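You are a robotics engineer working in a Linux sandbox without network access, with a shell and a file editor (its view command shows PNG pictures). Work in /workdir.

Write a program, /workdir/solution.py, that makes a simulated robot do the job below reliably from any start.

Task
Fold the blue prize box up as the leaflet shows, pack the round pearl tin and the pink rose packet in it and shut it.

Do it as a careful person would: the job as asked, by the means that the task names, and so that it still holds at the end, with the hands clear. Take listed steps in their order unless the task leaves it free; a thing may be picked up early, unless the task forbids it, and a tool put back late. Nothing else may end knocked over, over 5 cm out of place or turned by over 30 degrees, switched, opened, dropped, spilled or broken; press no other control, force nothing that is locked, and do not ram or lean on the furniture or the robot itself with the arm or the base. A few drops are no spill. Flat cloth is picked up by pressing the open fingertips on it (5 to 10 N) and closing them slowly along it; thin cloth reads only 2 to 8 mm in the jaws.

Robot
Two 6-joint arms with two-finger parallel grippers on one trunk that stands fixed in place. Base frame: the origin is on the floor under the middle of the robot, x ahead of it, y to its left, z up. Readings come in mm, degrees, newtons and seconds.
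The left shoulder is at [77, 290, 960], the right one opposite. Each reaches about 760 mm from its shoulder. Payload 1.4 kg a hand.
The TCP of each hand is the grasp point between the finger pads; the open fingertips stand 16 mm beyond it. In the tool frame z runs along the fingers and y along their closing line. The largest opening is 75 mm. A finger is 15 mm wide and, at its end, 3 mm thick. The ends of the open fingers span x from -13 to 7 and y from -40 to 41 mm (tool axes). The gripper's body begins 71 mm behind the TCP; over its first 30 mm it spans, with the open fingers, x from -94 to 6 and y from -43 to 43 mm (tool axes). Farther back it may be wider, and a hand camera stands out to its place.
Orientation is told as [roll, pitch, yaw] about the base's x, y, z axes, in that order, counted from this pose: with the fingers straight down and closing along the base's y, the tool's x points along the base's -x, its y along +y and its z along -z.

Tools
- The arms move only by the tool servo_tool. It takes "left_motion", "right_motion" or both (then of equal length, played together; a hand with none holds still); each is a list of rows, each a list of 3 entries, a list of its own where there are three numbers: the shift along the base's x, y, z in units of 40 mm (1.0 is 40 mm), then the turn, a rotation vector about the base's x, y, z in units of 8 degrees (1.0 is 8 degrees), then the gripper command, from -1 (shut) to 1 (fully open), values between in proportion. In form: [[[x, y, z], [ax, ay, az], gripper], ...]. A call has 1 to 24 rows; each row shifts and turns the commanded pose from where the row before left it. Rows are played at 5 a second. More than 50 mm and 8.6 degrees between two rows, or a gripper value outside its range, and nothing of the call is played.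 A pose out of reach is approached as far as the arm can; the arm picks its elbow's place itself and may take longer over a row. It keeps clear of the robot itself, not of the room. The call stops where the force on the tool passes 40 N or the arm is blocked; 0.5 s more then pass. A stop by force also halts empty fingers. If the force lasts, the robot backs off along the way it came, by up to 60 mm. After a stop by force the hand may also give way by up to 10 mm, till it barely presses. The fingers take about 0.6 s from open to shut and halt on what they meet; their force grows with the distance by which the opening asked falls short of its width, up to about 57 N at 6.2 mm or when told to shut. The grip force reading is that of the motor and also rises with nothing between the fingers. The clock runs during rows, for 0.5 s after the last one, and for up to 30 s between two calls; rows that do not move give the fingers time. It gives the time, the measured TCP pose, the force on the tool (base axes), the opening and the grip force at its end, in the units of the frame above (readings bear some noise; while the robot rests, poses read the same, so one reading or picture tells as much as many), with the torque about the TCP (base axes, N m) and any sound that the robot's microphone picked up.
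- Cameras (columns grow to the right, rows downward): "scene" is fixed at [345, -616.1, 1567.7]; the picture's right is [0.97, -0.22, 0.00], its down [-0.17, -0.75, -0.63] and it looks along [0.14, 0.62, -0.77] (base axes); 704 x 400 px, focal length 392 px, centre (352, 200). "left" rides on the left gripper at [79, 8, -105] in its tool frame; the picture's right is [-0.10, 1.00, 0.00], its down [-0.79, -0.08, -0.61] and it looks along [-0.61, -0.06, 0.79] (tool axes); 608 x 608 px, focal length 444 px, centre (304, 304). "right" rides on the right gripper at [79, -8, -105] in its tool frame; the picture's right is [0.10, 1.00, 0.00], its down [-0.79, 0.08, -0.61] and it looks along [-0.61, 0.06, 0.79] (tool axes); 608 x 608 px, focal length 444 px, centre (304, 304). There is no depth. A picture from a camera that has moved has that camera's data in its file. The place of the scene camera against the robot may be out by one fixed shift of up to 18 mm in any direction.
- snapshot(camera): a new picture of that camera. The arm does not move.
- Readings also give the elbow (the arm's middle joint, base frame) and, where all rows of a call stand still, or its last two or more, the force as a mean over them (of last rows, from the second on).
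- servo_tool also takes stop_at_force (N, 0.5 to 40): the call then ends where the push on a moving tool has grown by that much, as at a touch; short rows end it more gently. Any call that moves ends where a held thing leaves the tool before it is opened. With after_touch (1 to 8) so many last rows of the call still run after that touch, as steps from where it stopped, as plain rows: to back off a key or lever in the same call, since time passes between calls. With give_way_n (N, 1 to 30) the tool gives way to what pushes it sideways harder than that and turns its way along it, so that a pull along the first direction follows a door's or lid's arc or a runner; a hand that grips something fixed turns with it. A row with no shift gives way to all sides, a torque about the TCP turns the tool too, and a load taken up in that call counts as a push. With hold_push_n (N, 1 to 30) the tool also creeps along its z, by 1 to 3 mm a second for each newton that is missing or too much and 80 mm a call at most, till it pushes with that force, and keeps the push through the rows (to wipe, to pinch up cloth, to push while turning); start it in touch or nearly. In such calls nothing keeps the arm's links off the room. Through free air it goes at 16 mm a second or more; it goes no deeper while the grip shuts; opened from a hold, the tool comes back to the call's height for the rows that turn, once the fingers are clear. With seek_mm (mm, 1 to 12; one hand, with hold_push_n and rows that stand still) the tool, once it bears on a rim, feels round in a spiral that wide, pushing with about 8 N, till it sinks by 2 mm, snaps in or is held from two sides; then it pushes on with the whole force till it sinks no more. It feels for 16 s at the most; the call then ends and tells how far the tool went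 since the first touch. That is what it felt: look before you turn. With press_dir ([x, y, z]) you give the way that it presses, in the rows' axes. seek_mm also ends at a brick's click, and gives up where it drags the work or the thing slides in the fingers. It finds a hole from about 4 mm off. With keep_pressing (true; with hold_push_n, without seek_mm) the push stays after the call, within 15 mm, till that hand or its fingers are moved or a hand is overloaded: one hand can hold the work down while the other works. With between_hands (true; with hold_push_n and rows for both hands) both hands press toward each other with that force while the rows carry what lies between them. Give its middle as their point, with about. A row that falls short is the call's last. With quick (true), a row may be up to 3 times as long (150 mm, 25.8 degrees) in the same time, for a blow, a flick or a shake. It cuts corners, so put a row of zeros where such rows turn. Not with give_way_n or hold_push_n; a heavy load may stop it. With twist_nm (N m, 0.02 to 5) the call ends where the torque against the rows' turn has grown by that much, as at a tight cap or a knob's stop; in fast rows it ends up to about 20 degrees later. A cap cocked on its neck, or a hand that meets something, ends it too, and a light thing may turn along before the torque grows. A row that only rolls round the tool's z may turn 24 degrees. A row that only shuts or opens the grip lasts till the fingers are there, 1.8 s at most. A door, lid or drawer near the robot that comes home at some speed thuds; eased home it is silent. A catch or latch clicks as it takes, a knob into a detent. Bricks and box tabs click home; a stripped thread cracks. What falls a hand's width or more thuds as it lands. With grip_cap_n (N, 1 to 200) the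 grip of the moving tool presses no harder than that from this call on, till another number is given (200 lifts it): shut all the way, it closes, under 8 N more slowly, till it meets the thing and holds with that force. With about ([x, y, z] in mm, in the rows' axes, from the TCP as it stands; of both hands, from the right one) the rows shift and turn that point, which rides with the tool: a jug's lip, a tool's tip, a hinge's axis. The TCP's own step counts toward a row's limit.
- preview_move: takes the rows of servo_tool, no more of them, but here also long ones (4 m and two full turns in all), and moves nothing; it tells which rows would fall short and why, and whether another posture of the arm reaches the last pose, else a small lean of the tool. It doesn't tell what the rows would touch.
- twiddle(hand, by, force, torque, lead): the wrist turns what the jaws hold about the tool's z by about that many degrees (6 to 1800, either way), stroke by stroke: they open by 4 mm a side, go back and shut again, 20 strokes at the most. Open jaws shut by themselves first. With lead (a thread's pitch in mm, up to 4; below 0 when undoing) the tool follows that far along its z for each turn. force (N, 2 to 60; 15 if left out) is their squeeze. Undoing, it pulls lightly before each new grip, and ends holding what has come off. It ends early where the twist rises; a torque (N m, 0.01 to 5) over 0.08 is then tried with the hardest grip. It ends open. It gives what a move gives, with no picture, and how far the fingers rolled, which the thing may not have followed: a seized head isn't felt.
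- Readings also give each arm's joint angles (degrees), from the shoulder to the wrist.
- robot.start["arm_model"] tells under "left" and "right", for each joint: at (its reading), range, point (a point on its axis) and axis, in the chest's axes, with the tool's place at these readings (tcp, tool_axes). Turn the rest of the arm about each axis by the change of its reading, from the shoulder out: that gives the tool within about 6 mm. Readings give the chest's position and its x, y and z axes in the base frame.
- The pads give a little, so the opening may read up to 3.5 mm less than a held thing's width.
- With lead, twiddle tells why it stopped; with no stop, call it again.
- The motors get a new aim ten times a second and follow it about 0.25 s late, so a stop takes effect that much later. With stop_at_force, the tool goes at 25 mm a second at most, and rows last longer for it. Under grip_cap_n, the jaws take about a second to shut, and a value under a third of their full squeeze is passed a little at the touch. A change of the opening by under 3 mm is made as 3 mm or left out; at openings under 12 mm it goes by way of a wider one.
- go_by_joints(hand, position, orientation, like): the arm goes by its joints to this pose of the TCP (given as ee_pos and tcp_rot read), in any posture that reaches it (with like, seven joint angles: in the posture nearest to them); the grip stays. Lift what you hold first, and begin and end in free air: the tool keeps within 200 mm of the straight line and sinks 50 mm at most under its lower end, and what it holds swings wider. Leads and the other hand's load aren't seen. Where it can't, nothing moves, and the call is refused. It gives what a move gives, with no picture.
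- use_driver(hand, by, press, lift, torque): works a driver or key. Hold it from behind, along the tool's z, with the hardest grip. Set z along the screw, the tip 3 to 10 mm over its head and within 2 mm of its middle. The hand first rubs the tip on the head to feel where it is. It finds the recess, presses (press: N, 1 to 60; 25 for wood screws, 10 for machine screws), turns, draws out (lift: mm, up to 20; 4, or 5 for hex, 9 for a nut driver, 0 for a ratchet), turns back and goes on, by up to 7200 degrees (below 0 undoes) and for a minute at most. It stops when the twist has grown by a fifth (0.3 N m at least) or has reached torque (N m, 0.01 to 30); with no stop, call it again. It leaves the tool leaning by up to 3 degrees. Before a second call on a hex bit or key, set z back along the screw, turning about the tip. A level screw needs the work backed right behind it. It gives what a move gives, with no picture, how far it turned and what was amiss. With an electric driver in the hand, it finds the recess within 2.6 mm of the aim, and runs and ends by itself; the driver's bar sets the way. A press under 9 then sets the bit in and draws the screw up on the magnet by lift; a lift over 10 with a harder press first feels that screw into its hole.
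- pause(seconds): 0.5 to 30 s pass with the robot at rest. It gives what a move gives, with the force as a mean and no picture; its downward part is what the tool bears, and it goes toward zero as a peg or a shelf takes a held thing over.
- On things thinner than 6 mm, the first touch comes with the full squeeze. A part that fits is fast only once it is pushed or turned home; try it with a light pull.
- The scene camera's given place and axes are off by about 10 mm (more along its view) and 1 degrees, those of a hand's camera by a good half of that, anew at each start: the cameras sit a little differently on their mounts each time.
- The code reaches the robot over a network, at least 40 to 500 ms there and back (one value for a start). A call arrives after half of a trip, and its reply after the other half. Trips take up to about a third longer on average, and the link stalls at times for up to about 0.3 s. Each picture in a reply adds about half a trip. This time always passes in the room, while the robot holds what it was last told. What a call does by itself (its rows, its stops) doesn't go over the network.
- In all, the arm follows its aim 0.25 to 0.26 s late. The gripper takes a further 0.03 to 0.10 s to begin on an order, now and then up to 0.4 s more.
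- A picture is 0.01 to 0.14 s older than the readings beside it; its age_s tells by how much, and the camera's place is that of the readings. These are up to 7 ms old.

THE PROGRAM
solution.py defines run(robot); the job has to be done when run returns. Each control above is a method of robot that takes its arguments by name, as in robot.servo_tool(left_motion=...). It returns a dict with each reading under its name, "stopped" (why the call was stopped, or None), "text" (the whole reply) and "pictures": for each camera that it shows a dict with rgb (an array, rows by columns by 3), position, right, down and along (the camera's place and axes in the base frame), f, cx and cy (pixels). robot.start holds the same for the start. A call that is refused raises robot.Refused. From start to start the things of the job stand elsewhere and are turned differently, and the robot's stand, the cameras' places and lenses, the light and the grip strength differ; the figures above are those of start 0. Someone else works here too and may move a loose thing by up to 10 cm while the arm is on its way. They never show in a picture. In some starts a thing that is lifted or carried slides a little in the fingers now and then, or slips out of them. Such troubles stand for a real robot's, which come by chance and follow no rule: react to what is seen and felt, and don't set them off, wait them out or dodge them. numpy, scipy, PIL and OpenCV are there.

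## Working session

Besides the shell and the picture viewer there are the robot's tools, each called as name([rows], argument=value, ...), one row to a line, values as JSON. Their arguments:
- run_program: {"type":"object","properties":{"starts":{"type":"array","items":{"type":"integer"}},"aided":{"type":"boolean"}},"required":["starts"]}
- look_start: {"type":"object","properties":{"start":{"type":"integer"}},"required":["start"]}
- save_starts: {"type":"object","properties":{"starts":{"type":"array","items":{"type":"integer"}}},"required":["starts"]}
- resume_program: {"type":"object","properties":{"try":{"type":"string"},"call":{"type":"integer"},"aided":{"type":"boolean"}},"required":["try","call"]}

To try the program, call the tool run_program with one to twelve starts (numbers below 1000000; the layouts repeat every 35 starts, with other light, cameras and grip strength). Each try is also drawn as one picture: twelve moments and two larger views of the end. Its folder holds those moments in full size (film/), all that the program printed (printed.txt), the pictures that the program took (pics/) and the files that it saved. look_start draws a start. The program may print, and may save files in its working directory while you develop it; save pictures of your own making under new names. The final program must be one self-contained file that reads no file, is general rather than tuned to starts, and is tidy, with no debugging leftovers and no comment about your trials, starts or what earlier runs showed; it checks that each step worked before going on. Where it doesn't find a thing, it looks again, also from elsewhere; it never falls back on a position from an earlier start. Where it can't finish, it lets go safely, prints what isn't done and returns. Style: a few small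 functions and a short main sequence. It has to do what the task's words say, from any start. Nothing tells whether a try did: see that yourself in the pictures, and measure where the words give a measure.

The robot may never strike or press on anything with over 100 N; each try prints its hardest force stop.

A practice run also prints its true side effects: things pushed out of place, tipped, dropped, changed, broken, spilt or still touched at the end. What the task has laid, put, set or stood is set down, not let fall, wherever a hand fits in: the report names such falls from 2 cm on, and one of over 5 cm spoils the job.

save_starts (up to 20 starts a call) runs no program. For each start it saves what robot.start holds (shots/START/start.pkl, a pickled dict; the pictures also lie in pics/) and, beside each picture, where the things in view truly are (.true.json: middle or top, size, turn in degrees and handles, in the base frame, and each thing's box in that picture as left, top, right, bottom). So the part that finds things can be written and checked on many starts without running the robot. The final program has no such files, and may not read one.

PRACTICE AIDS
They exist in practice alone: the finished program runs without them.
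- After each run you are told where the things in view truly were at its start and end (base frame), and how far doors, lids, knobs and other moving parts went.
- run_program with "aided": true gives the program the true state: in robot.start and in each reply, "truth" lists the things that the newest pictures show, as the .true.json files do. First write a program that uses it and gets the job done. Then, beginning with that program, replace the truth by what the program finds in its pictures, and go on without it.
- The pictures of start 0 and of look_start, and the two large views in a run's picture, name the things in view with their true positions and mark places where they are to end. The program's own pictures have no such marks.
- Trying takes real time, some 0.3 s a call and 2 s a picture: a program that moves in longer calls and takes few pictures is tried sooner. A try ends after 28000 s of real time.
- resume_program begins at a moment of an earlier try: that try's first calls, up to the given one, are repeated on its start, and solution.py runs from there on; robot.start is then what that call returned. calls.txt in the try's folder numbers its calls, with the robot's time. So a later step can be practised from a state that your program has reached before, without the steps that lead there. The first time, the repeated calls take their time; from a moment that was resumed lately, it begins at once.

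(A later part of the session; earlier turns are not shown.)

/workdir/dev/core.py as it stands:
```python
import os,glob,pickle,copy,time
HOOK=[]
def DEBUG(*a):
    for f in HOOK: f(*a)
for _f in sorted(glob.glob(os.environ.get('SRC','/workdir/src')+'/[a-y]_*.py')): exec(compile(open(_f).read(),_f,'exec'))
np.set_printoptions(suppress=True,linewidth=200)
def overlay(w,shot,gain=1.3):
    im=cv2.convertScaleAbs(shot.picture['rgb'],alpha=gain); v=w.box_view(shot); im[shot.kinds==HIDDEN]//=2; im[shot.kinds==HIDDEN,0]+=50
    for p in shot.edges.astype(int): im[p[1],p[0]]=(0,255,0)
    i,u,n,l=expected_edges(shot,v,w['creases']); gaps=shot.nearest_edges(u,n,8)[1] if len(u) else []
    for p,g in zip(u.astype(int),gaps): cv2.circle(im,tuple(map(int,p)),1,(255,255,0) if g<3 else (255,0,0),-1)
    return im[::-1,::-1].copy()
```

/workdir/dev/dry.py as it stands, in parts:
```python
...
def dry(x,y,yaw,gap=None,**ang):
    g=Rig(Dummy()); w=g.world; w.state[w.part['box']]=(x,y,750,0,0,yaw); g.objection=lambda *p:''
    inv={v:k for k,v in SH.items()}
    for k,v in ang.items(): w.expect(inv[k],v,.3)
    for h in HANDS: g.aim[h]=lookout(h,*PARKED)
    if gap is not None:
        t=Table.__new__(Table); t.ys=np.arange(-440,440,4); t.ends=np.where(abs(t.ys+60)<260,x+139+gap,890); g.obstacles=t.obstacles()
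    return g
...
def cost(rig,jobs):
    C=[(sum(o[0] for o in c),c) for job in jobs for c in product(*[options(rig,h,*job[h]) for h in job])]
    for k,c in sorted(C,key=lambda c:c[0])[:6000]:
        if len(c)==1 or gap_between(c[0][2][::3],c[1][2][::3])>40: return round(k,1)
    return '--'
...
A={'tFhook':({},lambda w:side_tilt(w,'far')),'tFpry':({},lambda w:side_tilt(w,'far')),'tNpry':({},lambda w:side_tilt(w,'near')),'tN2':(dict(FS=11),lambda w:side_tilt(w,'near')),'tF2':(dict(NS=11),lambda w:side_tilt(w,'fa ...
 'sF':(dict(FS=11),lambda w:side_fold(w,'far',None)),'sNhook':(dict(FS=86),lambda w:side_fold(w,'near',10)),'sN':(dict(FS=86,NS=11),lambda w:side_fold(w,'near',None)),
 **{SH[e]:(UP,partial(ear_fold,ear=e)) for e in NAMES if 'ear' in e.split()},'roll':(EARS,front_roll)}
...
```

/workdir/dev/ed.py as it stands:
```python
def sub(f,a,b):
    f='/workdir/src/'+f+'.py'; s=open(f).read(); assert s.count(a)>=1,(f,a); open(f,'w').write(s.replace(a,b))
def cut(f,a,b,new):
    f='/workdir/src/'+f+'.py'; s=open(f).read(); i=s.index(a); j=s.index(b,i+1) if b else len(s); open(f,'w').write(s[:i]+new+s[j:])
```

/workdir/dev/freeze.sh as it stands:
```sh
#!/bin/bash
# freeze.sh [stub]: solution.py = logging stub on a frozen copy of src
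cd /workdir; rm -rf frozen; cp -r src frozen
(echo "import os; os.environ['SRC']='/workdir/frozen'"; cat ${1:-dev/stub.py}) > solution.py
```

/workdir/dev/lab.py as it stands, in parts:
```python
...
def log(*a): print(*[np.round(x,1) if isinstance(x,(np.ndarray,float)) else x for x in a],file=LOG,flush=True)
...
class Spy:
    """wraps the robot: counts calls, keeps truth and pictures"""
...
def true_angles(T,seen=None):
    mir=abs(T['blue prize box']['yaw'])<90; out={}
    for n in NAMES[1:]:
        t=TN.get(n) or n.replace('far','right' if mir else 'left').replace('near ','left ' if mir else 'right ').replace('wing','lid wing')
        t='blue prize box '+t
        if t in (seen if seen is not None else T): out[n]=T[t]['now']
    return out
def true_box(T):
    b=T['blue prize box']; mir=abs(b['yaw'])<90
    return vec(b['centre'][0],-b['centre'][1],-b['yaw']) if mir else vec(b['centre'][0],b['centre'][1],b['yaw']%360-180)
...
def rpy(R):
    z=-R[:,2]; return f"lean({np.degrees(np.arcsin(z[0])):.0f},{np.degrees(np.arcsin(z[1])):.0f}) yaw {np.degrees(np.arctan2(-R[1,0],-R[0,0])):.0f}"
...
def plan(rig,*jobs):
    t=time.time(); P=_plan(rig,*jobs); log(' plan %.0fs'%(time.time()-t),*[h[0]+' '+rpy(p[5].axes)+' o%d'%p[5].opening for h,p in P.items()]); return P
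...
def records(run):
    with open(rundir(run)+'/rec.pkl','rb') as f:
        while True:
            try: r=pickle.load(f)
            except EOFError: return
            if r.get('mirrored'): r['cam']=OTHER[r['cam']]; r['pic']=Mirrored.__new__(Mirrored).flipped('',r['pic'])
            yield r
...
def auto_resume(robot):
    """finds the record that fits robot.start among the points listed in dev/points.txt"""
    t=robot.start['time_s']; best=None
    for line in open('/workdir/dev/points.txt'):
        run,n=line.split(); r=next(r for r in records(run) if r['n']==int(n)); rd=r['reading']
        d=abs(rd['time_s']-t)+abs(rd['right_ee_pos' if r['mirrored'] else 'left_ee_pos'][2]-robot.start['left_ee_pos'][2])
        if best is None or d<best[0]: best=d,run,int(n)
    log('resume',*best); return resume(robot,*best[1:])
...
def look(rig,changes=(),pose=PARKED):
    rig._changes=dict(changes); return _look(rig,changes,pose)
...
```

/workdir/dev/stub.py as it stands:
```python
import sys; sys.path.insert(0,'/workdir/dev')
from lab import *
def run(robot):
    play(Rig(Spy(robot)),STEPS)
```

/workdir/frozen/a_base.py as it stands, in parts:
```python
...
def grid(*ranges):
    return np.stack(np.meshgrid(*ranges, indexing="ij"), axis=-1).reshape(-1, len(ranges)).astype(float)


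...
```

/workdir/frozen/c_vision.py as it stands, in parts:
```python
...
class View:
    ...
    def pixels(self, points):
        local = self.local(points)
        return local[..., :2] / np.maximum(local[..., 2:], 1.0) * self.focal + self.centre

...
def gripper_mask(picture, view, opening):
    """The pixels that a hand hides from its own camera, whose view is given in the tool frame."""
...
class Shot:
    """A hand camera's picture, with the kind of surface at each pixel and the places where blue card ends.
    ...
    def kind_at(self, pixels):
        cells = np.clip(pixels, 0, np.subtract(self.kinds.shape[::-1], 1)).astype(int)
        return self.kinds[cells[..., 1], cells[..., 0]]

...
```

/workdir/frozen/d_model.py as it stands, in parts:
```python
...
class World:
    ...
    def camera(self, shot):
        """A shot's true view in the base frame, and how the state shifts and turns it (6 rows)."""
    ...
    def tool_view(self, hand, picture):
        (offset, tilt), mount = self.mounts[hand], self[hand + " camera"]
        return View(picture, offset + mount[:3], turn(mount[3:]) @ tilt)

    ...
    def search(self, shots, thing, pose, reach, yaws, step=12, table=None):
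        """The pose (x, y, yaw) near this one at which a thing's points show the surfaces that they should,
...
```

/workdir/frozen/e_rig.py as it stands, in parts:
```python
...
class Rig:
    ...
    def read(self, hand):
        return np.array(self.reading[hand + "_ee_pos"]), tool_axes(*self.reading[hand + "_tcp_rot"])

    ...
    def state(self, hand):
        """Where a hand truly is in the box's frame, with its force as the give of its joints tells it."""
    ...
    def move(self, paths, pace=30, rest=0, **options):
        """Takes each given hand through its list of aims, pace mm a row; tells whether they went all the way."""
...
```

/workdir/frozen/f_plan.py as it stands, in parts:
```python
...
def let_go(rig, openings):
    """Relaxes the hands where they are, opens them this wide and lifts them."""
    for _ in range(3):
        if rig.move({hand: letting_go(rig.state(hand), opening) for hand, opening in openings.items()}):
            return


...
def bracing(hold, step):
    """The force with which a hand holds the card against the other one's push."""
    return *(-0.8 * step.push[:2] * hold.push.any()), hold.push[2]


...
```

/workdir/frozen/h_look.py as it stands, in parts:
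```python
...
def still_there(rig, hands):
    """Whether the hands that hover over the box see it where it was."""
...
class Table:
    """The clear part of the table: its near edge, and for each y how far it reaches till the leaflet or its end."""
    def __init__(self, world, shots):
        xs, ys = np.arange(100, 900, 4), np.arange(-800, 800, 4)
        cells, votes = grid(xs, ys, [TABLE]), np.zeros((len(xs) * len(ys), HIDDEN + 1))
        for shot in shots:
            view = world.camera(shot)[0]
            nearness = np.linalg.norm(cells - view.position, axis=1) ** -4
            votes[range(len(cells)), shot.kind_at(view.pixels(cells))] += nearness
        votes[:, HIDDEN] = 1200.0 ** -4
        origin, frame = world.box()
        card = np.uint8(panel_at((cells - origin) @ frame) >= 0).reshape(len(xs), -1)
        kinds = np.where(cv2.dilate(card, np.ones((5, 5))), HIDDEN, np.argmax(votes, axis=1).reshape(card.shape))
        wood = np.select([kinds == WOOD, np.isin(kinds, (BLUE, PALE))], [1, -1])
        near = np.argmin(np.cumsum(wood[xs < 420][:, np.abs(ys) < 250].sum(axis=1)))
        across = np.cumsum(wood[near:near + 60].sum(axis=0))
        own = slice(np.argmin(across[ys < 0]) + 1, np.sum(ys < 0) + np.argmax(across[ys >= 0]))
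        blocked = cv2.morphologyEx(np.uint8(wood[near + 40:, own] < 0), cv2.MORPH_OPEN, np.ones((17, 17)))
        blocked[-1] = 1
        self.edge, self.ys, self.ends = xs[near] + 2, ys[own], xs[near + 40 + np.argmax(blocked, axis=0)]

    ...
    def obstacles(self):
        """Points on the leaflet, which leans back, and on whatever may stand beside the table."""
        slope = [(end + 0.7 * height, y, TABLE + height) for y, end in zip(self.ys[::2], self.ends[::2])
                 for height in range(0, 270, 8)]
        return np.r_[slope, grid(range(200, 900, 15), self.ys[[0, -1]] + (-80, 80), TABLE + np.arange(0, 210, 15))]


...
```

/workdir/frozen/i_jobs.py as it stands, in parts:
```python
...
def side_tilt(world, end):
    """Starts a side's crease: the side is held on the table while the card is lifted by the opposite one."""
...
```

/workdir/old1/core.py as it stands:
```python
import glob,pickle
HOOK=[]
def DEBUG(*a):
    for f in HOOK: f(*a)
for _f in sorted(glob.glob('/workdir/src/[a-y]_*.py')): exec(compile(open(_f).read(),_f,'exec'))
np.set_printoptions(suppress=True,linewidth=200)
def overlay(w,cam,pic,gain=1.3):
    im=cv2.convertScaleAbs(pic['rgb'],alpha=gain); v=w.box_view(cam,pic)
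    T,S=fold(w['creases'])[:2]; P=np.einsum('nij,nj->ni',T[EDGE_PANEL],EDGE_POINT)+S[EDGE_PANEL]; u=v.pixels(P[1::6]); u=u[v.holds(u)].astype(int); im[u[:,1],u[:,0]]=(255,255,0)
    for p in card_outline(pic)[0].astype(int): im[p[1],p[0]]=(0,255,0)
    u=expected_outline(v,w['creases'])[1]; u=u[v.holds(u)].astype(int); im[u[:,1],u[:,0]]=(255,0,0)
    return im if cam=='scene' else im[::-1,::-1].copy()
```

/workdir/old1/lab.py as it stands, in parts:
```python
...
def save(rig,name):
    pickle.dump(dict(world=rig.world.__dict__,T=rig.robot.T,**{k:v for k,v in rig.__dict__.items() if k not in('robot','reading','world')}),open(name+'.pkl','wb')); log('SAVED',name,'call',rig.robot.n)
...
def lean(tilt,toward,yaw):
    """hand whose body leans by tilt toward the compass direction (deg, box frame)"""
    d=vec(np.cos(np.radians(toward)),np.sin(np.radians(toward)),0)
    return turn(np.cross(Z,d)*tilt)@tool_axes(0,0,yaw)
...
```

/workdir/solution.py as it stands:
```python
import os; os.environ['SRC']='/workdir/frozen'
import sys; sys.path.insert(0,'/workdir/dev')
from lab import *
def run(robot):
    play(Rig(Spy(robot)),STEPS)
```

```bash
cd /workdir/dev; cat > v9.py <<'EOF'
from lab import *
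import sys
from PIL import Image
ims=[]
for run in sys.argv[1:]:
    R=list(records(run)); first=next(r for r in R if r['rig'].get('table') is not None); w=first['rig']['world']; q=first['rig']
    rs=[r for r in R if r['n']<first['n'] and r['mirrored']==first['mirrored']][-12:]
    shots=[Shot(r['cam'],r['pic'],q['wood'][r['cam']],gripper_mask(r['pic'],w.tool_view(r['cam'],r['pic']),75)) for r in rs]
    xs, ys = np.arange(100, 900, 4), np.arange(-800, 800, 4)
    cells, votes = grid(xs, ys, [TABLE]), np.zeros((len(xs) * len(ys), HIDDEN + 1))
    for shot in shots:
        view = w.camera(shot)[0]
        votes[range(len(cells)), shot.kind_at(view.pixels(cells))] += np.linalg.norm(cells - view.position, axis=1) ** -4
    votes[:, HIDDEN] = 1200.0 ** -4
    K=np.argmax(votes,axis=1).reshape(len(xs),-1); im=np.uint8([(200,150,80),(40,60,200),(255,100,200),(220,220,220),(0,0,0)])[K]
    t=Table(w,shots); print(run,t.edge,t.ys[[0,-1]],np.ptp(t.ys))
    for y in t.ys[[0,-1]]: im[:,(y+800)//4]=(255,0,0)
    ims.append(im[::-1,::-1])
Image.fromarray(np.concatenate(ims,axis=1)).save('/workdir/pics/a.png')
EOF
python v9.py 077_start10 077_start4 090_start21
```

```text
077_start10 186 [-528  348] 876
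077_start4 178 [-564  344] 908
090_start21 230 [-476  452] 928
```

View /workdir/pics/a.png

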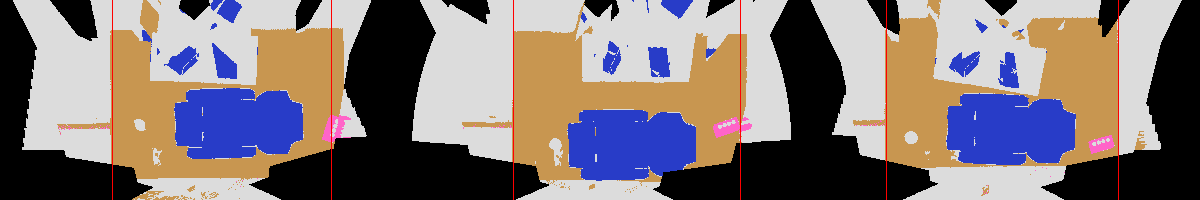

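```bash
cd /workdir/dev; python - <<'EOF'
from ed import *
sub('h_look',"across = np.cumsum(wood[near:near + 60].sum(axis=0))","across = np.cumsum(np.sum(wood[near:near + 130] > 0, axis=0) - 20)")
sub('h_look',"(-80, 80)","(-10, 10)")
EOF
python v9.py 077_start10 077_start4 090_start21 075_start2 070_start15 090_start12 090_start20 090_start19; bash S 090_start21 'far side' 1;  bash S 090_start21 'far side' 2; bash S 090_start24 'far side' 1; bash S 090_start24 'far side' 2; bash S 090_start23 'far side' 1; bash S 090_start23 'far side' 2;  bash S 090_start20 'far side' 1; bash S 090_start20 'far side' 2
```

```text
077_start10 186 [-576  352] 928
077_start4 178 [-588  344] 932
090_start21 230 [-476  452] 928
075_start2 274 [-584  352] 936
070_start15 274 [-572  356] 928
090_start12 330 [-396  532] 928
090_start20 178 [-408  520] 928
090_start19 338 [-576  360] 936
== 19 folding the far side t=28
 plan 10s r lean(-5,-20) yaw 92 o75 l lean(-0,30) yaw -56 o0
3 m(7,6,1) r(-109,-36,4) l(103,11,6) x=384 y=18 yaw=-2
12 m(-18,-4,-2) r(-78,-26,67) l(103,12,6)
14 m(1,1,1) r(-122,-31,70) l(103,12,6)
look 34 0.94 (382,21,-2) e(-2,3,0.0)
== 34 folding the far side t=51
 plan 12s r lean(-5,-20) yaw 92 o75 l lean(-0,30) yaw -56 o0
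3 m(7,5,2) r(-109,-35,3) l(102,13,5)
12 m(-20,-4,-4) r(-76,-26,70) l(102,14,5)
14 m(0,2,1) r(-121,-32,70) l(102,14,5)
look 48 0.94 (381,21,-2) e(-3,3,0.0)
== 40 folding the far side t=69
 plan 11s r lean(-5,-20) yaw 92 o75 l lean(-0,30) yaw -0 o0
3 m(2,3,-3) r(-105,-33,8) l(100,14,4) y=21
12 m(-20,-4,-3) r(-77,-26,68) l(99,14,4) FS=3 tilt=3
14 m(1,1,1) r(-121,-31,70) l(99,14,4)
look 54 0.95 (393,27,1) e(1,6,0.4) FS=6
== 54 folding the far side t=97
 plan 11s r lean(-5,-20) yaw 92 o75 l lean(-0,30) yaw -0 o0
3 m(-1,3,-3) r(-101,-33,8) l(103,12,4) FS=1 tilt=1
12 m(-1,3,0) r(-93,-33,65) l(102,13,3) front=2 back=3 lid=2 FS=15 NS=2 x=396 tilt=15
14 m(1,2,-0) r(-119,-32,71) l(102,13,4) back=2 FS=9 x=393 tilt=9
look 68 0.94 (393,26,1) e(0,6,1.2) FS=13
== 31 folding the far side t=46
 plan 9s r lean(-5,-20) yaw 92 o75 l lean(-0,30) yaw -0 o0
3 m(-4,8,-2) r(-98,-38,7) l(101,13,5) x=394
12 m(-19,-4,-4) r(-72,-26,70) l(101,13,4) tilt=2
14 m(2,0,1) r(-117,-30,70) l(100,13,5)
look 45 0.93 (389,18,1) e(-4,-7,-1.7) FS=6
== 45 folding the far side t=70
 plan 9s r lean(-5,-20) yaw 92 o75 l lean(-0,30) yaw -0 o0
3 m(2,7,-0) r(-104,-37,5) l(100,12,4) y=25
12 m(-5,5,0) r(-92,-35,65) l(100,12,4) front=2 back=3 FS=15 NS=2 x=396 tilt=15
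14 m(2,0,0) r(-123,-30,71) l(100,12,4) FS=9 x=394 tilt=9
look 59 0.93 (389,16,1) e(-5,-9,-0.9) FS=12
== 57 folding the far side t=101
 plan 11s l lean(-7,10) yaw -91 o75 r lean(-0,-30) yaw -0 o0
3 m(-1,-4,-0) l(-102,34,6) r(101,-16,-0)
12 m(-20,6,-4) l(-74,24,70) r(100,-16,0)
14 m(0,1,-0) l(-118,29,71) r(101,-16,0)
look 71 0.95 (389,20,-1) e(-6,-7,-0.4)
== 71 folding the far side t=127
 plan 7s l lean(-7,10) yaw -91 o75 r lean(-0,-30) yaw -0 o0
3 m(-1,-2,1) l(-101,32,5) r(99,-14,-0)
12 m(-2,-1,-0) l(-91,31,66) r(99,-14,0) back=4 lid=2 FS=16 FW=3 NS=2 x=398 tilt=16
14 m(0,0,-1) l(-118,30,72) r(98,-14,0) back=2 FS=8 x=395 tilt=8
look 85 0.95 (388,21,-2) e(-6,-6,-0.7) FS=14
```

```bash
cd /workdir/dev; echo "090_start21 19" > points.txt; head -12 ../runs/090_start21/log.txt | cut -c1-150; cat > x_p2.py <<'EOF'
import sys; sys.path.insert(0,'/workdir/dev')
from lab import *
import lab
from PIL import Image
def run(robot):
    g=auto_resume(robot); look(g,g._changes); ims=[]
    P=lab.plan(g,*side_tilt(g.world,'far'))
    g.move({h:p[:APPROACH] for h,p in P.items()},pace=40,rest=1); still_there(g,P)
    for k in range(APPROACH,APPROACH+8):
        g.move({h:[p[k].but(push=bracing(p[k],P['right'][k]),rows=p[k].rows) if h=='left' else p[k]] for h,p in P.items()},pace=40)
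        st=g.state('right'); log(k,'aim',P['right'][k].tip,'is',st.tip,rpy(st.axes),'F',st.push,'FS',true_angles(Spy.me.T)['far side'],true_box(Spy.me.T))
        if k>=APPROACH+2: ims.append(g.robot.snapshot(camera='right')['pictures']['right']['rgb'][150:450])
    Image.fromarray(np.concatenate([np.concatenate(ims[:2],1),np.concatenate(ims[2:4],1)])).save('/workdir/pics/a.png')
    let_go(g,{'left':0,'right':75})
EOF
cd ..; bash dev/freeze.sh dev/x_p2.py
```

```text
== 9 survey 0.99 t=11
look 12 0.98 (382,22,-2) e(-3,4,0.2)
look 15 0.99 (384,23,-2) e(-1,5,0.2)
look 18 0.94 (381,23,-2) e(-4,5,0.2)
gift 18 tin 0.81 (345,355,0) e(-1,9,-72)
gift 18 packet 0.78 (316,-405,-77) e(0,2,-2)
table 230 [-476  452] 524
== 19 folding the far side t=28
   ? right: row 11, 12, 13, 14, 15, 16, 17 (row 11: the other arm
   ? right: row 13, 14, 15, 16 (row 13: the other arm
   ? right: row 12, 13, 14, 15, 16 (row 12: the other arm
   ? right: row 12, 13, 14, 15, 16, 17 (row 12: the other arm
```

resume_program(try="090_start21", call=19, aided=true)

```text
start 21: the program crashed; ended at 29 s after 0 calls; force stops 0; side effects: none; picture: runs/091_start21/film.png
truly, at the start (base frame, mm): blue prize box middle [385.0, 18.0, 751.0], turned 178.0 degrees; round pearl tin middle [346.0, 346.0, 760.0], turned 72.0 degrees; blue prize box inside top [384.0, 16.0, 753.0], turned 178.0 degrees; pink rose packet middle [316.0, -407.0, 760.0], turned 105.0 degrees; blue prize box right front ear middle [273.0, 130.0, 751.0], turned to -0.0 degrees (shut 90.0, open 0.0); blue prize box wall top middle [390.0, 151.0, 751.0], turned to -0.0 degrees (shut 90.0, open 0.0); blue prize box inner wall middle [391.0, 178.0, 751.0], turned to 0.0 degrees (shut 90.0, open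 0.0); blue prize box front wall middle [389.0, 123.0, 751.0], turned to -0.0 degrees (shut 90.0, open 0.0); blue prize box right side middle [269.0, 22.0, 751.0], turned to 0.0 degrees (shut 90.0, open 0.0); blue prize box lid flap middle [372.0, -284.0, 751.0], turned to 0.0 degrees (shut 90.0, open 0.0); blue prize box left front ear middle [504.0, 120.0, 751.0], turned to -0.0 degrees (shut 90.0, open 0.0); blue prize box right back ear middle [265.0, -83.0, 751.0], turned to 0.0 degrees (shut 90.0, open 0.0); blue prize box left side middle [500.0, 13.0, 751.0], turned to 0.0 degrees (shut 90.0, open 0.0); blue prize box right lid wing middle [271.0, -187.0, 751.0], turned to 0.0 degrees (shut 90.0, open 0.0); blue prize box back wall middle [380.0, -88.0, 751.0], turned to -0.0 degrees (shut 90.0, open 0.0); blue prize box lid middle [376.0, -188.0, 751.0], turned to 0.0 degrees (shut 90.0, open 0.0)
truly, at the end (base frame, mm): blue prize box middle [385.0, 18.0, 751.0], turned 178.0 degrees; round pearl tin middle [346.0, 346.0, 760.0], turned 72.0 degrees; blue prize box inside top [384.0, 16.0, 753.0], turned 178.0 degrees; pink rose packet middle [316.0, -407.0, 760.0], turned 105.0 degrees; blue prize box lid flap middle [372.0, -284.0, 751.0], turned to 0.0 degrees (shut 90.0, open 0.0); blue prize box lid middle [376.0, -188.0, 751.0], turned to 0.0 degrees (shut 90.0, open 0.0); blue prize box inner wall middle [391.0, 178.0, 751.0], turned to 0.0 degrees (shut 90.0, open 0.0); blue prize box right lid wing middle [271.0, -187.0, 751.0], turned to 0.0 degrees (shut 90.0, open 0.0); blue prize box wall top middle [390.0, 151.0, 751.0], turned to -0.0 degrees (shut 90.0, open 0.0); blue prize box left lid wing middle [481.0, -196.0, 751.0], turned to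 0.0 degrees (shut 90.0, open 0.0); blue prize box front wall middle [389.0, 123.0, 751.0], turned to -0.0 degrees (shut 90.0, open 0.0); blue prize box right front ear middle [273.0, 130.0, 751.0], turned to -0.0 degrees (shut 90.0, open 0.0); blue prize box back wall middle [380.0, -88.0, 751.0], turned to -0.0 degrees (shut 90.0, open 0.0); blue prize box left front ear middle [504.0, 120.0, 751.0], turned to -0.0 degrees (shut 90.0, open 0.0); blue prize box right back ear middle [265.0, -83.0, 751.0], turned to 0.0 degrees (shut 90.0, open 0.0); blue prize box left back ear middle [496.0, -92.0, 751.0], turned to 0.0 degrees (shut 90.0, open 0.0)
truly, parts that move: blue prize box right front ear turns from 90 (shut) to 0 (open) degrees: -0 at the start, -0 to -0 on the way, -0 at the end; blue prize box wall top turns from 90 (shut) to 0 (open) degrees: -0 at the start, -0 to -0 on the way, -0 at the end; blue prize box inner wall turns from 90 (shut) to 0 (open) degrees: 0 at the start, 0 to 0 on the way, 0 at the end; blue prize box front wall turns from 90 (shut) to 0 (open) degrees: -0 at the start, -0 to -0 on the way, -0 at the end; blue prize box right side turns from 90 (shut) to 0 (open) degrees: 0 at the start, 0 to 0 on the way, 0 at the end; blue prize box lid flap turns from 90 (shut) to 0 (open) degrees: 0 at the start, 0 to 0 on the way, 0 at the end; blue prize box left front ear turns from 90 (shut) to 0 (open) degrees: -0 at the start, -0 to -0 on the way, -0 at the end; blue prize box right back ear turns from 90 (shut) to 0 (open) degrees: 0 at the start, 0 to 0 on the way, 0 at the end
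Traceback (most recent call last):
  File "solution.py", line 7, in run
    g=auto_resume(robot); look(g,g._changes); ims=[]
  File "/workdir/dev/lab.py", line 102, in auto_resume
    run,n=line.split(); r=next(r for r in records(run) if r['n']==int(n)); rd=r['reading']
                          ~~~~^^^^^^^^^^^^^^^^^^^^^^^^^^^^^^^^^^^^^^^^^^^
StopIteration
```

```bash
cd /workdir/dev; echo "090_start21 34" > points.txt; cd ..; bash dev/freeze.sh dev/x_p2.py
```

```text
(no output)
```

resume_program(try="090_start21", call=34, aided=true)

```text
start 21: the program ran to its end; ended at 73 s after 25 calls; force stops 0; side effects: none; picture: runs/092_start21/film.png
truly, at the start (base frame, mm): blue prize box middle [385.0, 18.0, 751.0], turned 178.0 degrees; round pearl tin middle [346.0, 346.0, 760.0], turned 72.0 degrees; blue prize box inside top [384.0, 16.0, 753.0], turned 178.0 degrees; pink rose packet middle [316.0, -407.0, 760.0], turned 105.0 degrees; blue prize box right front ear middle [273.0, 130.0, 751.0], turned to -0.0 degrees (shut 90.0, open 0.0); blue prize box wall top middle [390.0, 151.0, 751.0], turned to -0.0 degrees (shut 90.0, open 0.0); blue prize box inner wall middle [391.0, 178.0, 751.0], turned to 0.0 degrees (shut 90.0, open 0.0); blue prize box front wall middle [389.0, 123.0, 751.0], turned to -0.0 degrees (shut 90.0, open 0.0); blue prize box right side middle [269.0, 22.0, 751.0], turned to 0.0 degrees (shut 90.0, open 0.0); blue prize box lid flap middle [372.0, -284.0, 751.0], turned to 0.0 degrees (shut 90.0, open 0.0); blue prize box left front ear middle [504.0, 120.0, 751.0], turned to -0.0 degrees (shut 90.0, open 0.0); blue prize box right back ear middle [265.0, -83.0, 751.0], turned to 0.0 degrees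 (shut 90.0, open 0.0); blue prize box left side middle [500.0, 13.0, 751.0], turned to 0.0 degrees (shut 90.0, open 0.0); blue prize box right lid wing middle [271.0, -187.0, 751.0], turned to 0.0 degrees (shut 90.0, open 0.0); blue prize box back wall middle [380.0, -88.0, 751.0], turned to -0.0 degrees (shut 90.0, open 0.0); blue prize box lid middle [376.0, -188.0, 751.0], turned to 0.0 degrees (shut 90.0, open 0.0)
truly, at the end (base frame, mm): blue prize box middle [384.0, 18.0, 751.0], turned 178.0 degrees; round pearl tin middle [346.0, 346.0, 760.0], turned 72.0 degrees; blue prize box inside top [384.0, 16.0, 753.0], turned 178.0 degrees; pink rose packet middle [316.0, -407.0, 760.0], turned 105.0 degrees; blue prize box left side middle [500.0, 13.0, 752.0], turned to 0.0 degrees (shut 90.0, open 0.0); blue prize box left front ear middle [504.0, 120.0, 752.0], turned to 0.0 degrees (shut 90.0, open 0.0); blue prize box right side middle [269.0, 22.0, 752.0], turned to 0.0 degrees (shut 90.0, open 0.0); box leaflet middle [645.0, 31.0, 883.0], turned -100.0 degrees; blue prize box back wall middle [380.0, -88.0, 752.0], turned to 0.0 degrees (shut 90.0, open 0.0); blue prize box left back ear middle [496.0, -92.0, 752.0], turned to 0.1 degrees (shut 90.0, open 0.0); blue prize box front wall middle [389.0, 123.0, 752.0], turned to 0.0 degrees (shut 90.0, open 0.0); blue prize box wall top middle [390.0, 151.0, 752.0], turned to -0.0 degrees (shut 90.0, open 0.0); blue prize box right front ear middle [273.0, 130.0, 752.0], turned to -0.0 degrees (shut 90.0, open 0.0); blue prize box inner wall middle [391.0, 177.0, 752.0], turned to -0.0 degrees (shut 90.0, open 0.0); blue prize box lid middle [376.0, -189.0, 752.0], turned to -0.0 degrees (shut 90.0, open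 0.0); blue prize box left lid wing middle [481.0, -196.0, 752.0], turned to 0.0 degrees (shut 90.0, open 0.0)
truly, parts that move: blue prize box right front ear turns from 90 (shut) to 0 (open) degrees: -0 at the start, -0 to -0 on the way, -0 at the end; blue prize box wall top turns from 90 (shut) to 0 (open) degrees: -0 at the start, -0 to -0 on the way, -0 at the end; blue prize box inner wall turns from 90 (shut) to 0 (open) degrees: 0 at the start, 0 to 0 on the way, -0 at the end; blue prize box front wall turns from 90 (shut) to 0 (open) degrees: -0 at the start, -0 to -0 on the way, 0 at the end; blue prize box right side turns from 90 (shut) to 0 (open) degrees: 0 at the start, 0 to 0 on the way, 0 at the end; blue prize box lid flap turns from 90 (shut) to 0 (open) degrees: 0 at the start, 0 to 0 on the way, -0 at the end; blue prize box left front ear turns from 90 (shut) to 0 (open) degrees: -0 at the start, -0 to -0 on the way, 0 at the end; blue prize box right back ear turns from 90 (shut) to 0 (open) degrees: 0 at the start, 0 to 0 on the way, 0 at the end
```

```bash
cd /workdir; bash dev/G
```

```text
resume 0.2 090_start21 34
look 37 0.94 (382,21,-2) e(-2,3,0.0)
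 plan 6s r lean(-5,-20) yaw 92 o75 l lean(-0,30) yaw -56 o0
4 aim [-113.  -30.   25.] is [-114.3  -31.5   22.2] lean(-5,-20) yaw 92 F [-0.3 -0.4  1.7] FS 0.0 [384.  18.  -2.]
5 aim [-113.  -30.   13.] is [-114.8  -31.5   11.2] lean(-5,-20) yaw 92 F [-0.1 -0.3  0.9] FS -0.0 [384.  18.  -2.]
6 aim [-111.2  -30.     5. ] is [-115.3  -35.5    4.2] lean(-4,-19) yaw 91 F [ 0.5  0.8 -4.4] FS -0.0 [384.  18.  -2.]
7 aim [-102.2  -30.     5. ] is [-109.   -34.9    3.3] lean(-4,-18) yaw 92 F [ 6.8  1.2 -4.4] FS -0.0 [384.  18.  -2.]
8 aim [-101.9  -30.    17.9] is [-109.   -35.8    5.9] lean(-4,-18) yaw 92 F [ 5.4 -1.1  7.1] FS 0.0 [384.  18.  -2.]
9 aim [-99.9 -30.   38.7] is [-59.7 -17.9  56.7] lean(-13,-23) yaw 93 F [ 1.1  0.2 -1.2] FS 0.0 [384.  18.  -2.]
10 aim [-95.  -30.   63.1] is [-52.1 -19.4  78.5] lean(-13,-22) yaw 93 F [ 0.3 -0.   0.1] FS 0.0 [384.  18.  -2.]
11 aim [-84.9 -30.   93.4] is [-46.1 -24.  104.5] lean(-12,-21) yaw 93 F [-0.1  0.1  0. ] FS 0.0 [384.  18.  -2.]
```

View /workdir/pics/a.png

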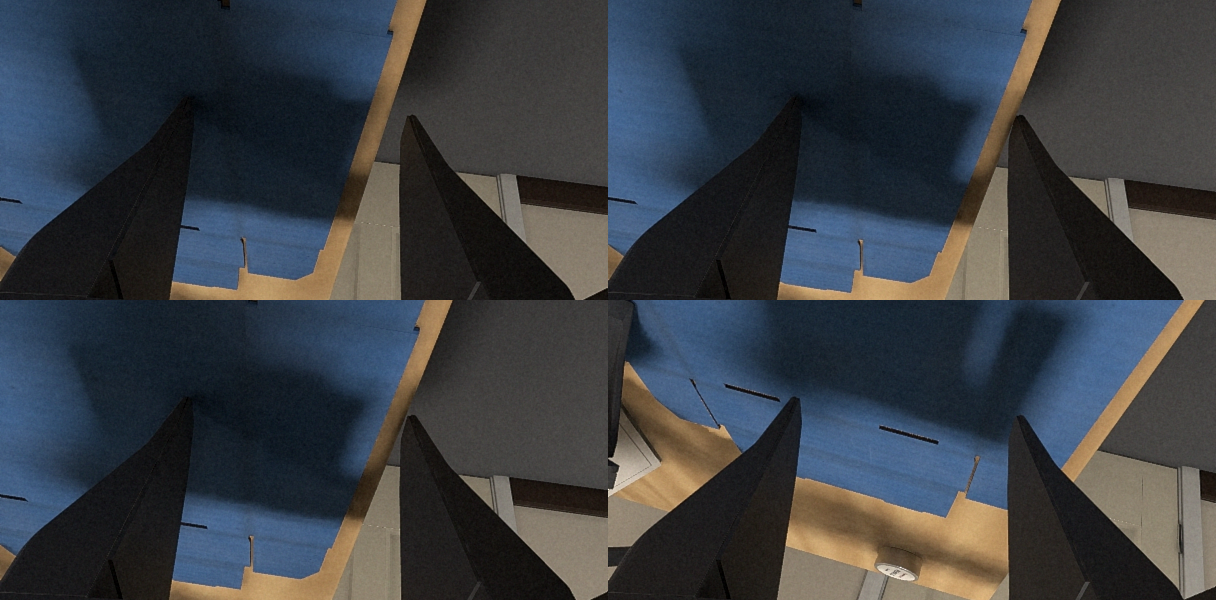

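```bash
cd /workdir/dev; cat > t10.py <<'EOF'
from dry import *
from multiprocessing import Pool
def f(a):
    x,y=a; out=[]
    for k in ('tFpry','sF','sNhook','FFE','FBE','NFE','NBE','roll'):
        ang,j=A[k]; g=dry(x,y,0,**ang); out.append(f'{k}={cost(g,j(g.world))}')
    return f'{x},{y}: '+' '.join(out)
if __name__=='__main__':
    for s in Pool(2).imap(f,[(x,15) for x in (335,343,350,358,366,390)]): print(s,flush=True)
EOF
timeout 560 python t10.py; grep -H '^table' ../runs/0[7-9]*/log.txt | awk '$2>215&&$2<245{print $1}' | sed 's/:table//' | while read f; do echo $f $(grep -A12 '^table' $f | grep '^look\|^table' | head -3 | cut -c1-40); done
```

```text
335,15: tFpry=-- sF=2.7 sNhook=-- FFE=1.3 FBE=1.3 NFE=1.7 NBE=1.7 roll=3.6
343,15: tFpry=-- sF=3.0 sNhook=-- FFE=1.3 FBE=1.3 NFE=1.3 NBE=1.3 roll=2.0
350,15: tFpry=2.8 sF=3.2 sNhook=-- FFE=1.3 FBE=1.3 NFE=1.2 NBE=1.2 roll=1.6
358,15: tFpry=1.7 sF=3.3 sNhook=5.1 FFE=1.3 FBE=1.3 NFE=1.2 NBE=1.2 roll=1.4
366,15: tFpry=1.5 sF=3.3 sNhook=4.4 FFE=1.3 FBE=1.3 NFE=1.2 NBE=1.2 roll=1.3
390,15: tFpry=2.1 sF=3.4 sNhook=3.8 FFE=1.3 FBE=1.3 NFE=1.2 NBE=1.2 roll=1.3
../runs/070_start22/log.txt table 226 [-472 452] 592 look 52 0.94 (388,14,1) e(-11,7,1.3)
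../runs/075_start9/log.txt table 238 [-400 528] 596
../runs/077_start1/log.txt table 234 [-572 344] 604 look 67 0.93 (396,13,0) e(-3,-5,-1.0)
../runs/077_start3/log.txt table 230 [-432 492] 584 look 59 0.94 (403,14,-4) e(-6,-6,-0.5)
../runs/077_start9/log.txt table 238 [-400 528] 596 look 72 0.93 (406,17,-3) e(2,2,0.8)
../runs/090_start21/log.txt table 230 [-476 452] 524 look 34 0.94 (382,21,-2) e(-2,3,0.0)
../runs/090_start24/log.txt table 238 [-444 480] 628 look 54 0.95 (393,27,1) e(1,6,0.4) FS=6
```

```bash
cd /workdir; python - <<'EOF'
import glob,re
for f in sorted(glob.glob('runs/0[7-9]*/log.txt')):
    t=open(f).read(); m=re.search(r'^table (\d+)',t,re.M)
    if not m or int(m[1])>250: continue
    out=[]
    for blk in re.split(r'^== ',t,flags=re.M):
        if 'folding the far side' in blk.split('\n')[0] or 'folding the near side' in blk.split('\n')[0]:
            p=re.search(r' plan \d+s (\w) lean(\S+) yaw (\S+) o(\d+)',blk); l=re.search(r'^look.*',blk,re.M)
            if not p or not l: continue
            a=re.findall(r'([FN]S=\d+)',l[0])
            if any(int(x[3:])>40 for x in a): continue
            s=re.search(r'\. 3 x\S+ m(\S+)',blk)
            out.append(f"{blk.split()[3][0]}:{p[1]}{p[2]}o{p[4]} m{s[1] if s else ''} {','.join(a)}")
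    print(f.split('/')[1],' | '.join(out))
EOF
```

```text
070_start22 f:r(-9,-10)o74 m(0,1,-4)  | f:r(-9,-10)o74 m(-1,1,-4)  | f:r(-9,-10)o74 m(0,4,-4) FS=15 | n:l(3,20)o72 m(4,1,0) FS=19,NS=10 | n:r(-8,-30)o74 m(13,3,-0) NS=14
070_start5 f:l(-9,10)o74 m(-1,1,1)  | f:r(-9,-10)o74 m(-1,6,-0)  | f:r(-9,-10)o74 m(-1,7,-0) FS=13 | n:r(4,-30)o73 m(0,2,5) FS=16,NS=10 | n:r(-8,-30)o74 m(8,9,2) NS=15
075_start4 f:r(-9,-10)o75 m(-2,6,-2)  | f:r(-9,-10)o75 m(-2,5,-2) FS=16 | n:l(2,20)o75 m(1,-1,0) FS=19,NS=12
075_start9 f:r(-9,-20)o75 m(-1,2,-2)  | f:r(-9,-20)o75 m(-1,1,-2)  | f:r(-9,-20)o75 m(-0,1,-2) FS=4 | f:r(-9,-20)o75 m(-1,3,-1) FS=16 | n:l(6,20)o75 m(1,2,-2) FS=20,NS=12
077_start1 f:r(-16,-10)o75 m(-3,4,-4)  | f:r(-16,-10)o75 m(-4,3,-4)  | f:r(-9,-10)o75 m(-3,5,-3) FS=5 | f:r(-9,-10)o75 m(-1,6,-2) FS=14 | n:r(2,-30)o75 m(2,1,-1) FS=18,NS=15
077_start10 f:l(-9,10)o75 m(0,-3,-2)  | f:l(-9,10)o75 m(1,-4,-2) FS=5 | f:l(-9,10)o75 m(-1,-2,-2) FS=14 | n:r(2,-30)o75 m(0,-1,-1) FS=17,NS=15
077_start3 f:l(-9,10)o75 m(-2,-4,-0)  | f:l(-9,10)o75 m(-2,-2,-0) FS=13 | n:l(6,20)o75 m(1,2,-1) FS=17,NS=13
077_start4 f:l(-9,10)o75 m(-2,-2,0)  | f:l(-9,10)o75 m(-2,-5,0) FS=14 | n:l(2,20)o75 m(1,1,-4) FS=17,NS=15
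077_start5 f:l(-9,10)o75 m(-1,2,1)  | f:l(-9,10)o75 m(-1,3,1) FS=5 | f:l(-9,10)o75 m(-2,-0,1) FS=14 | n:r(2,-20)o75 m(3,-1,-2) FS=18,NS=16
077_start9 f:l(-9,10)o75 m(-2,-4,-1)  | f:l(-9,10)o75 m(-2,-3,-1)  | f:l(-9,10)o75 m(-1,-5,-0) FS=13 | n:l(6,20)o75 m(0,2,-1) FS=17,NS=10
090_start20 f:l(-7,10)o75 m(-1,-4,-0)  | f:l(-7,10)o75 m(-1,-2,1) FS=14 | n:l(2,20)o75 m(2,-1,-1) FS=17,NS=15
090_start21 f:r(-5,-20)o75 m(7,6,1)  | f:r(-5,-20)o75 m(7,5,2)  | f:r(-5,-20)o75 m(7,5,2)  | f:r(-5,-20)o75 m(6,4,2)  | f:r(-5,-20)o75 m(7,6,2) 
090_start23 f:r(-5,-20)o75 m(-4,8,-2) FS=6 | f:r(-5,-20)o75 m(2,7,-0) FS=12 | n:l(2,20)o75 m(1,0,-3) FS=15,NS=16
090_start24 f:r(-5,-20)o75 m(2,3,-3) FS=6 | f:r(-5,-20)o75 m(-1,3,-3) FS=13
```

```bash
cd /workdir/dev; bash S 090_start17 'rolling' 1; bash S 090_start20 'rolling' 1; grep -A400 'rolling' ../runs/090_start20/log.txt | grep '^==\|^look\| plan ' | head -24 | cut -c1-170
```

```text
== 163 rolling the front wall t=317
 plan 3s l lean(-10,29) yaw 5 o0 r lean(-8,-20) yaw 93 o40
5 m(-0,-2,2) d(-3,-8,-0.1) l(-2,173,2) r(-97,-43,34) NS=80 NFE=73 NBE=89 x=384 y=7 tilt=3
6 m(-2,3,-1) d(-4,-12,-1.2) l(1,164,8) r(-98,-45,24) front=10 rim=6 inner=5 NS=83 y=2 yaw=0 tilt=1
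7 m(-3,5,-2) d(-6,-12,-1.7) l(3,160,16) r(-101,-45,22) front=12 rim=8 inner=7
8 m(-4,4,1) d(-6,-12,-1.7) l(3,149,40) r(-101,-45,23) front=24 rim=10 inner=9
9 m(-4,0,4) d(-5,-12,-1.8) l(2,130,62) r(-100,-44,22) front=41 NFE=79
10 m(2,1,4) d(-5,-12,-1.7) l(-4,106,81) r(-100,-44,22) front=60 FS=78 FFE=81 NS=86 NFE=86 tilt=3
11 m(4,1,1) d(-5,-12,-1.8) l(-6,85,90) r(-101,-44,22) front=76 rim=7 inner=6 FFE=86 NFE=88
12 m(2,3,-2) d(-5,-13,-1.9) l(-3,88,79) r(-98,-45,23) front=89 FFE=89 NS=89 NFE=90 tilt=0
13 m(0,1,-0) d(-6,-12,-1.7) l(-3,75,75) r(-99,-44,23) rim=15 inner=12 FFE=93 NFE=92
14 m(0,1,-3) d(-5,-12,-1.7) l(-3,65,64) r(-98,-44,23) rim=33 FFE=96 NFE=94
15 m(4,-12,5) d(-3,-13,-1.8) l(-5,76,49) r(-97,-45,23) rim=35 inner=6
16 m(26,-28,35) d(-3,-13,-1.8) l(-28,90,5) r(-99,-51,21) front=57 rim=16 inner=1 FFE=84 NS=80 NFE=86 x=380 y=-28 yaw=-2
look 183 0.18 (379,-1,1) e(-1,45,2.1) front=90/50 rim=81/16 inner=98/1 FS=90/79 FFE=90/84 NS=90/80 NFE=90/86
== 210 rolling the front wall t=396
 plan 4s l lean(-10,29) yaw 5 o0 r lean(-8,-20) yaw 93 o40
5 m(3,-2,1) d(-3,-8,0.0) l(-6,172,3) r(-97,-44,34) front=3 NS=79 x=387 y=23 tilt=3
6 m(0,3,-3) d(-4,-13,-0.9) l(-2,163,10) r(-99,-46,24) front=11 rim=6 inner=5 NS=83 y=17
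7 m(-2,5,-3) d(-6,-13,-1.8) l(1,160,17) r(-101,-45,21) rim=8 inner=7 yaw=-2 tilt=0
8 m(-2,5,-1) d(-6,-12,-1.8) l(1,147,42) r(-101,-44,21) front=25 rim=11 inner=10
9 m(-2,2,2) d(-6,-12,-1.9) l(-0,128,64) r(-101,-44,21) front=42
10 m(1,2,6) d(-7,-12,-1.9) l(-4,105,80) r(-102,-44,21) front=60 rim=9 inner=8 NS=85 tilt=2
11 m(2,-1,4) d(-6,-11,-1.9) l(-5,88,87) r(-101,-43,21) front=74 rim=7 inner=6
12 m(1,2,-3) d(-6,-12,-2.0) l(-3,90,80) r(-99,-44,21) front=88 FFE=89 NS=89 NFE=90 tilt=0
13 m(0,1,-1) d(-6,-12,-1.9) l(-3,76,76) r(-99,-44,21) front=91 rim=14 inner=12 FFE=92 NFE=92
14 m(0,3,-3) d(-6,-12,-1.8) l(-4,62,63) r(-99,-44,21) rim=35 FFE=96 NFE=95
15 m(3,-7,2) d(-5,-13,-2.0) l(-5,71,51) r(-98,-45,21) rim=39 inner=9
16 m(4,-2,-6) d(-5,-13,-2.0) l(-6,64,45) r(-103,-54,17) front=100 rim=27 inner=1 FS=75 FFE=145 NS=75 NFE=146 x=383 y=10
16 m(4,-1,-5) d(-5,-13,-2.0) l(-6,64,45) r(-104,-54,17) FS=73 FFE=142 NFE=148
16 m(4,-1,-5) d(-5,-13,-2.0) l(-6,63,45) r(-104,-55,17) FFE=140
19 m(-8,-22,-23) d(-15,-23,-2.0) l(-4,65,47) r(-108,-55,17) o 8.0 rim=44 FS=70 FFE=133 NFE=153 x=386 y=6
look 233 0.27 (396,-46,-9) e(14,-5,-5.9) front=89/57 rim=81/19 inner=98/1 FS=90/69 FFE=90/86 FBE=82/84 NS=90/72
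== 210 rolling the front wall t=396
 plan 4s l lean(-10,29) yaw 5 o0 r lean(-8,-20) yaw 93 o40
look 233 0.27 (396,-46,-9) e(14,-5,-5.9) front=89/57 rim=81/19 inner=98/1 FS=90/69 FFE=90/86 FBE=82/84 NS=90/72
== 233 blue 0.15 hidden 0.00 t=439
look 236 0.74 (375,-49,-4) e(-7,-8,-1.3) front=38/57 rim=27/19 inner=37/1 FS=73 NS=75/72
== 236 rolling the front wall t=445
== 236 moving the box t=445
 plan 11s l lean(-0,10) yaw -120 o0 r lean(-0,-20) yaw 58 o0
look 248 0.80 (391,2,-3) e(-8,-7,-0.7) front=41/54 rim=25/19 inner=29/1
 plan 3s l lean(-10,38) yaw 6 o28 r lean(-8,-20) yaw 93 o40
look 266 0.09 (389,9,-1) e(-6,61,3.1) front=89/57 rim=81/19 inner=98/1 FS=90/70 FFE=90/86 NS=90/80
== 266 blue 0.00 hidden 0.00 t=502
look 269 0.95 (387,-59,-5) e(-8,-7,-0.6) front=54/57 rim=16/19 inner=13/1 NS=77/80
== 269 rolling the front wall t=509
== 269 moving the box t=509
 plan 12s l lean(-0,10) yaw -120 o0 r lean(-0,-20) yaw 28 o0
look 279 0.89 (396,1,-3) e(-8,-7,-0.5) rim=15/19 inner=9/1
 plan 4s l lean(-10,26) yaw 5 o0 r lean(-8,-20) yaw 93 o40
look 302 0.43 (397,-22,-6) e(-0,2,-2.0) front=90/58 rim=81/50 inner=98/2 FS=90/79 FFE=90/86 NS=90/80
== 302 blue 0.00 hidden 0.00 t=569
look 305 0.91 (389,-30,-5) e(-8,-6,-0.6) rim=29/50 inner=30/2 FS=77
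== 305 rolling the front wall t=576
== 305 moving the box t=576
 plan 6s l lean(-0,10) yaw -30 o0 r lean(-0,-20) yaw 90 o0
```

```bash
cd /workdir/dev; for s in 11 12 13 14 16 18 19 23 24; do echo -n "$s: "; bash S 090_start$s 'rolling' 1 | grep '^1[3-6] ' | sed 's/ d([^)]*)//; s/ r([^)]*)//; s/ [FN][FB]E=[0-9]*//g' | tr '\n' '|'; echo; done; bash S 090_start17 rolling 2 | grep -v ' lag\|^==' | head -3; grep -v '^ *?\|^ glance' ../runs/090_start17/log.txt | awk '/^==.*rolling/{k++} k==2' | sed 's/ x([^)]*)//; s/ d([^)]*)//; s/ r([^)]*)//; s/^[0-9]* \. //' | grep -m12 '^1[0-9] \|^look'
```

```text
11: 13 m(-0,-1,-3) l(-3,77,78) rim=14 inner=12|14 m(1,1,-3) l(-3,63,63) rim=39|15 m(0,2,-3) l(-3,61,56) rim=47 inner=14|16 m(3,2,1) l(-5,60,39) rim=98 inner=17 FS=91 NS=91 x=424 yaw=-3|
12: 13 m(3,-0,-0) l(-14,75,75) rim=16 inner=12|14 m(3,1,-2) l(-14,63,62) rim=38|15 m(2,-1,-1) l(-12,64,55) rim=46|16 m(4,2,2) l(-14,60,38) rim=98 inner=18 FS=90 x=422|
13: 13 m(1,-1,2) l(-9,69,73) rim=22 inner=13|14 m(1,-1,1) l(-9,59,60) rim=42|15 m(0,-2,4) l(-7,59,50) rim=58 FS=82|16 m(1,3,-5) l(-8,53,44) front=88 rim=75 inner=4 FS=87 NS=87 y=-11 yaw=-2|16 m(-1,4,-2) l(-6,52,42) front=85 rim=95 inner=9 FS=90 NS=90|
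14: 13 m(-1,0,-2) l(-3,78,77) front=91 rim=15 inner=12|14 m(-1,2,-2) l(-3,65,63) rim=37|15 m(1,-4,-0) l(-3,70,54) rim=43|16 m(2,-1,-10) l(-5,65,50) rim=62 inner=10 FS=84 NS=86 x=376 y=7|16 m(2,-0,-10) l(-4,64,49) rim=64|16 m(2,-0,-9) l(-4,64,49) rim=67|
16: 13 m(-1,1,-2) l(-1,74,77) rim=15 inner=12|14 m(-1,2,-4) l(-1,63,65) rim=35|15 m(-1,-0,-2) l(0,63,55) rim=45 FS=80|16 m(1,0,1) l(-2,61,39) rim=98 inner=16 FS=92 y=12|
18: 13 m(-1,1,-2) l(-3,74,77) rim=16 inner=12|14 m(-1,2,-3) l(-3,63,63) rim=38|15 m(-0,1,-2) l(-3,62,56) rim=46|16 m(2,1,1) l(-5,61,39) front=88 rim=97 inner=15 FS=91 x=428|
19: 13 m(-3,1,-3) l(1,74,78) rim=14 inner=12|14 m(-3,2,-5) l(1,61,65) rim=34|15 m(1,-7,2) l(-1,69,52) rim=47 inner=9 FS=79|16 m(3,-2,-2) l(-2,62,42) rim=91 FS=92 y=-4|
23: 13 m(3,-1,0) l(-8,72,74) rim=15 inner=12|14 m(3,2,1) l(-9,59,60) rim=39|15 m(1,3,-2) l(-6,57,55) rim=46 inner=14|16 m(3,4,-0) l(-9,55,40) front=88 rim=95 inner=12 FS=92 x=386|
24: 13 m(-0,-0,-1) l(-5,76,76) rim=15 inner=12|14 m(-0,-0,-4) l(-5,65,64) front=91 rim=34|15 m(1,-2,-1) l(-6,66,54) rim=44 FS=80|16 m(4,2,2) l(-9,61,38) rim=99 inner=14 FS=91 x=389 y=-2 yaw=-4|
 plan 9s l lean(-0,20) yaw -28 o0 r lean(-0,-20) yaw 90 o0
lag (-1,1) (-2,-7) l(-4,37,4) r(0,-165,4) front=47 x=392 y=-7
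lag (-1,0) (-0,-1) l(-4,38,4) r(-1,-171,4)
look 196 0.80 (385,-5,-1) e(-7,1,0.6) front=39/47 rim=21/16 inner=13/1 FFE=82/83
10 m(-3,-2,6) l(4,117,80) o 2.1 front=60
11 m(-5,-3,0) l(5,96,91) o 2.1 front=73
12 m(-3,-2,-0) l(3,101,77) o 2.1 front=84 rim=19 FFE=88 NS=88 NFE=89
13 m(-2,-0,3) l(2,84,72) o 2.1 front=91 rim=27 inner=6 FFE=94
14 m(-2,-5,-2) l(2,77,62) o 2.1 rim=36 inner=11 FFE=96
15 m(1,-6,0) l(1,77,53) o 2.1 rim=44 FS=80
16 m(2,-2,-3) l(-1,72,43) rim=84 FS=89 FFE=98 NFE=98 x=388
19 m(5,-3,2) l(-6,61,22) o 2.1 rim=97 inner=33 FFE=91 NS=90 NFE=92
look 227 0.94 (386,-4,-2) e(-5,3,0.6) front=90/90 rim=81/82 inner=98/97 FS=90/89 FFE=90/90 NS=90/89 NFE=90/90
look 230 0.95 (384,-3,-2) e(-7,4,0.5)
look 239 0.94 (389,81,-1) e(-7,3,1.0)
```

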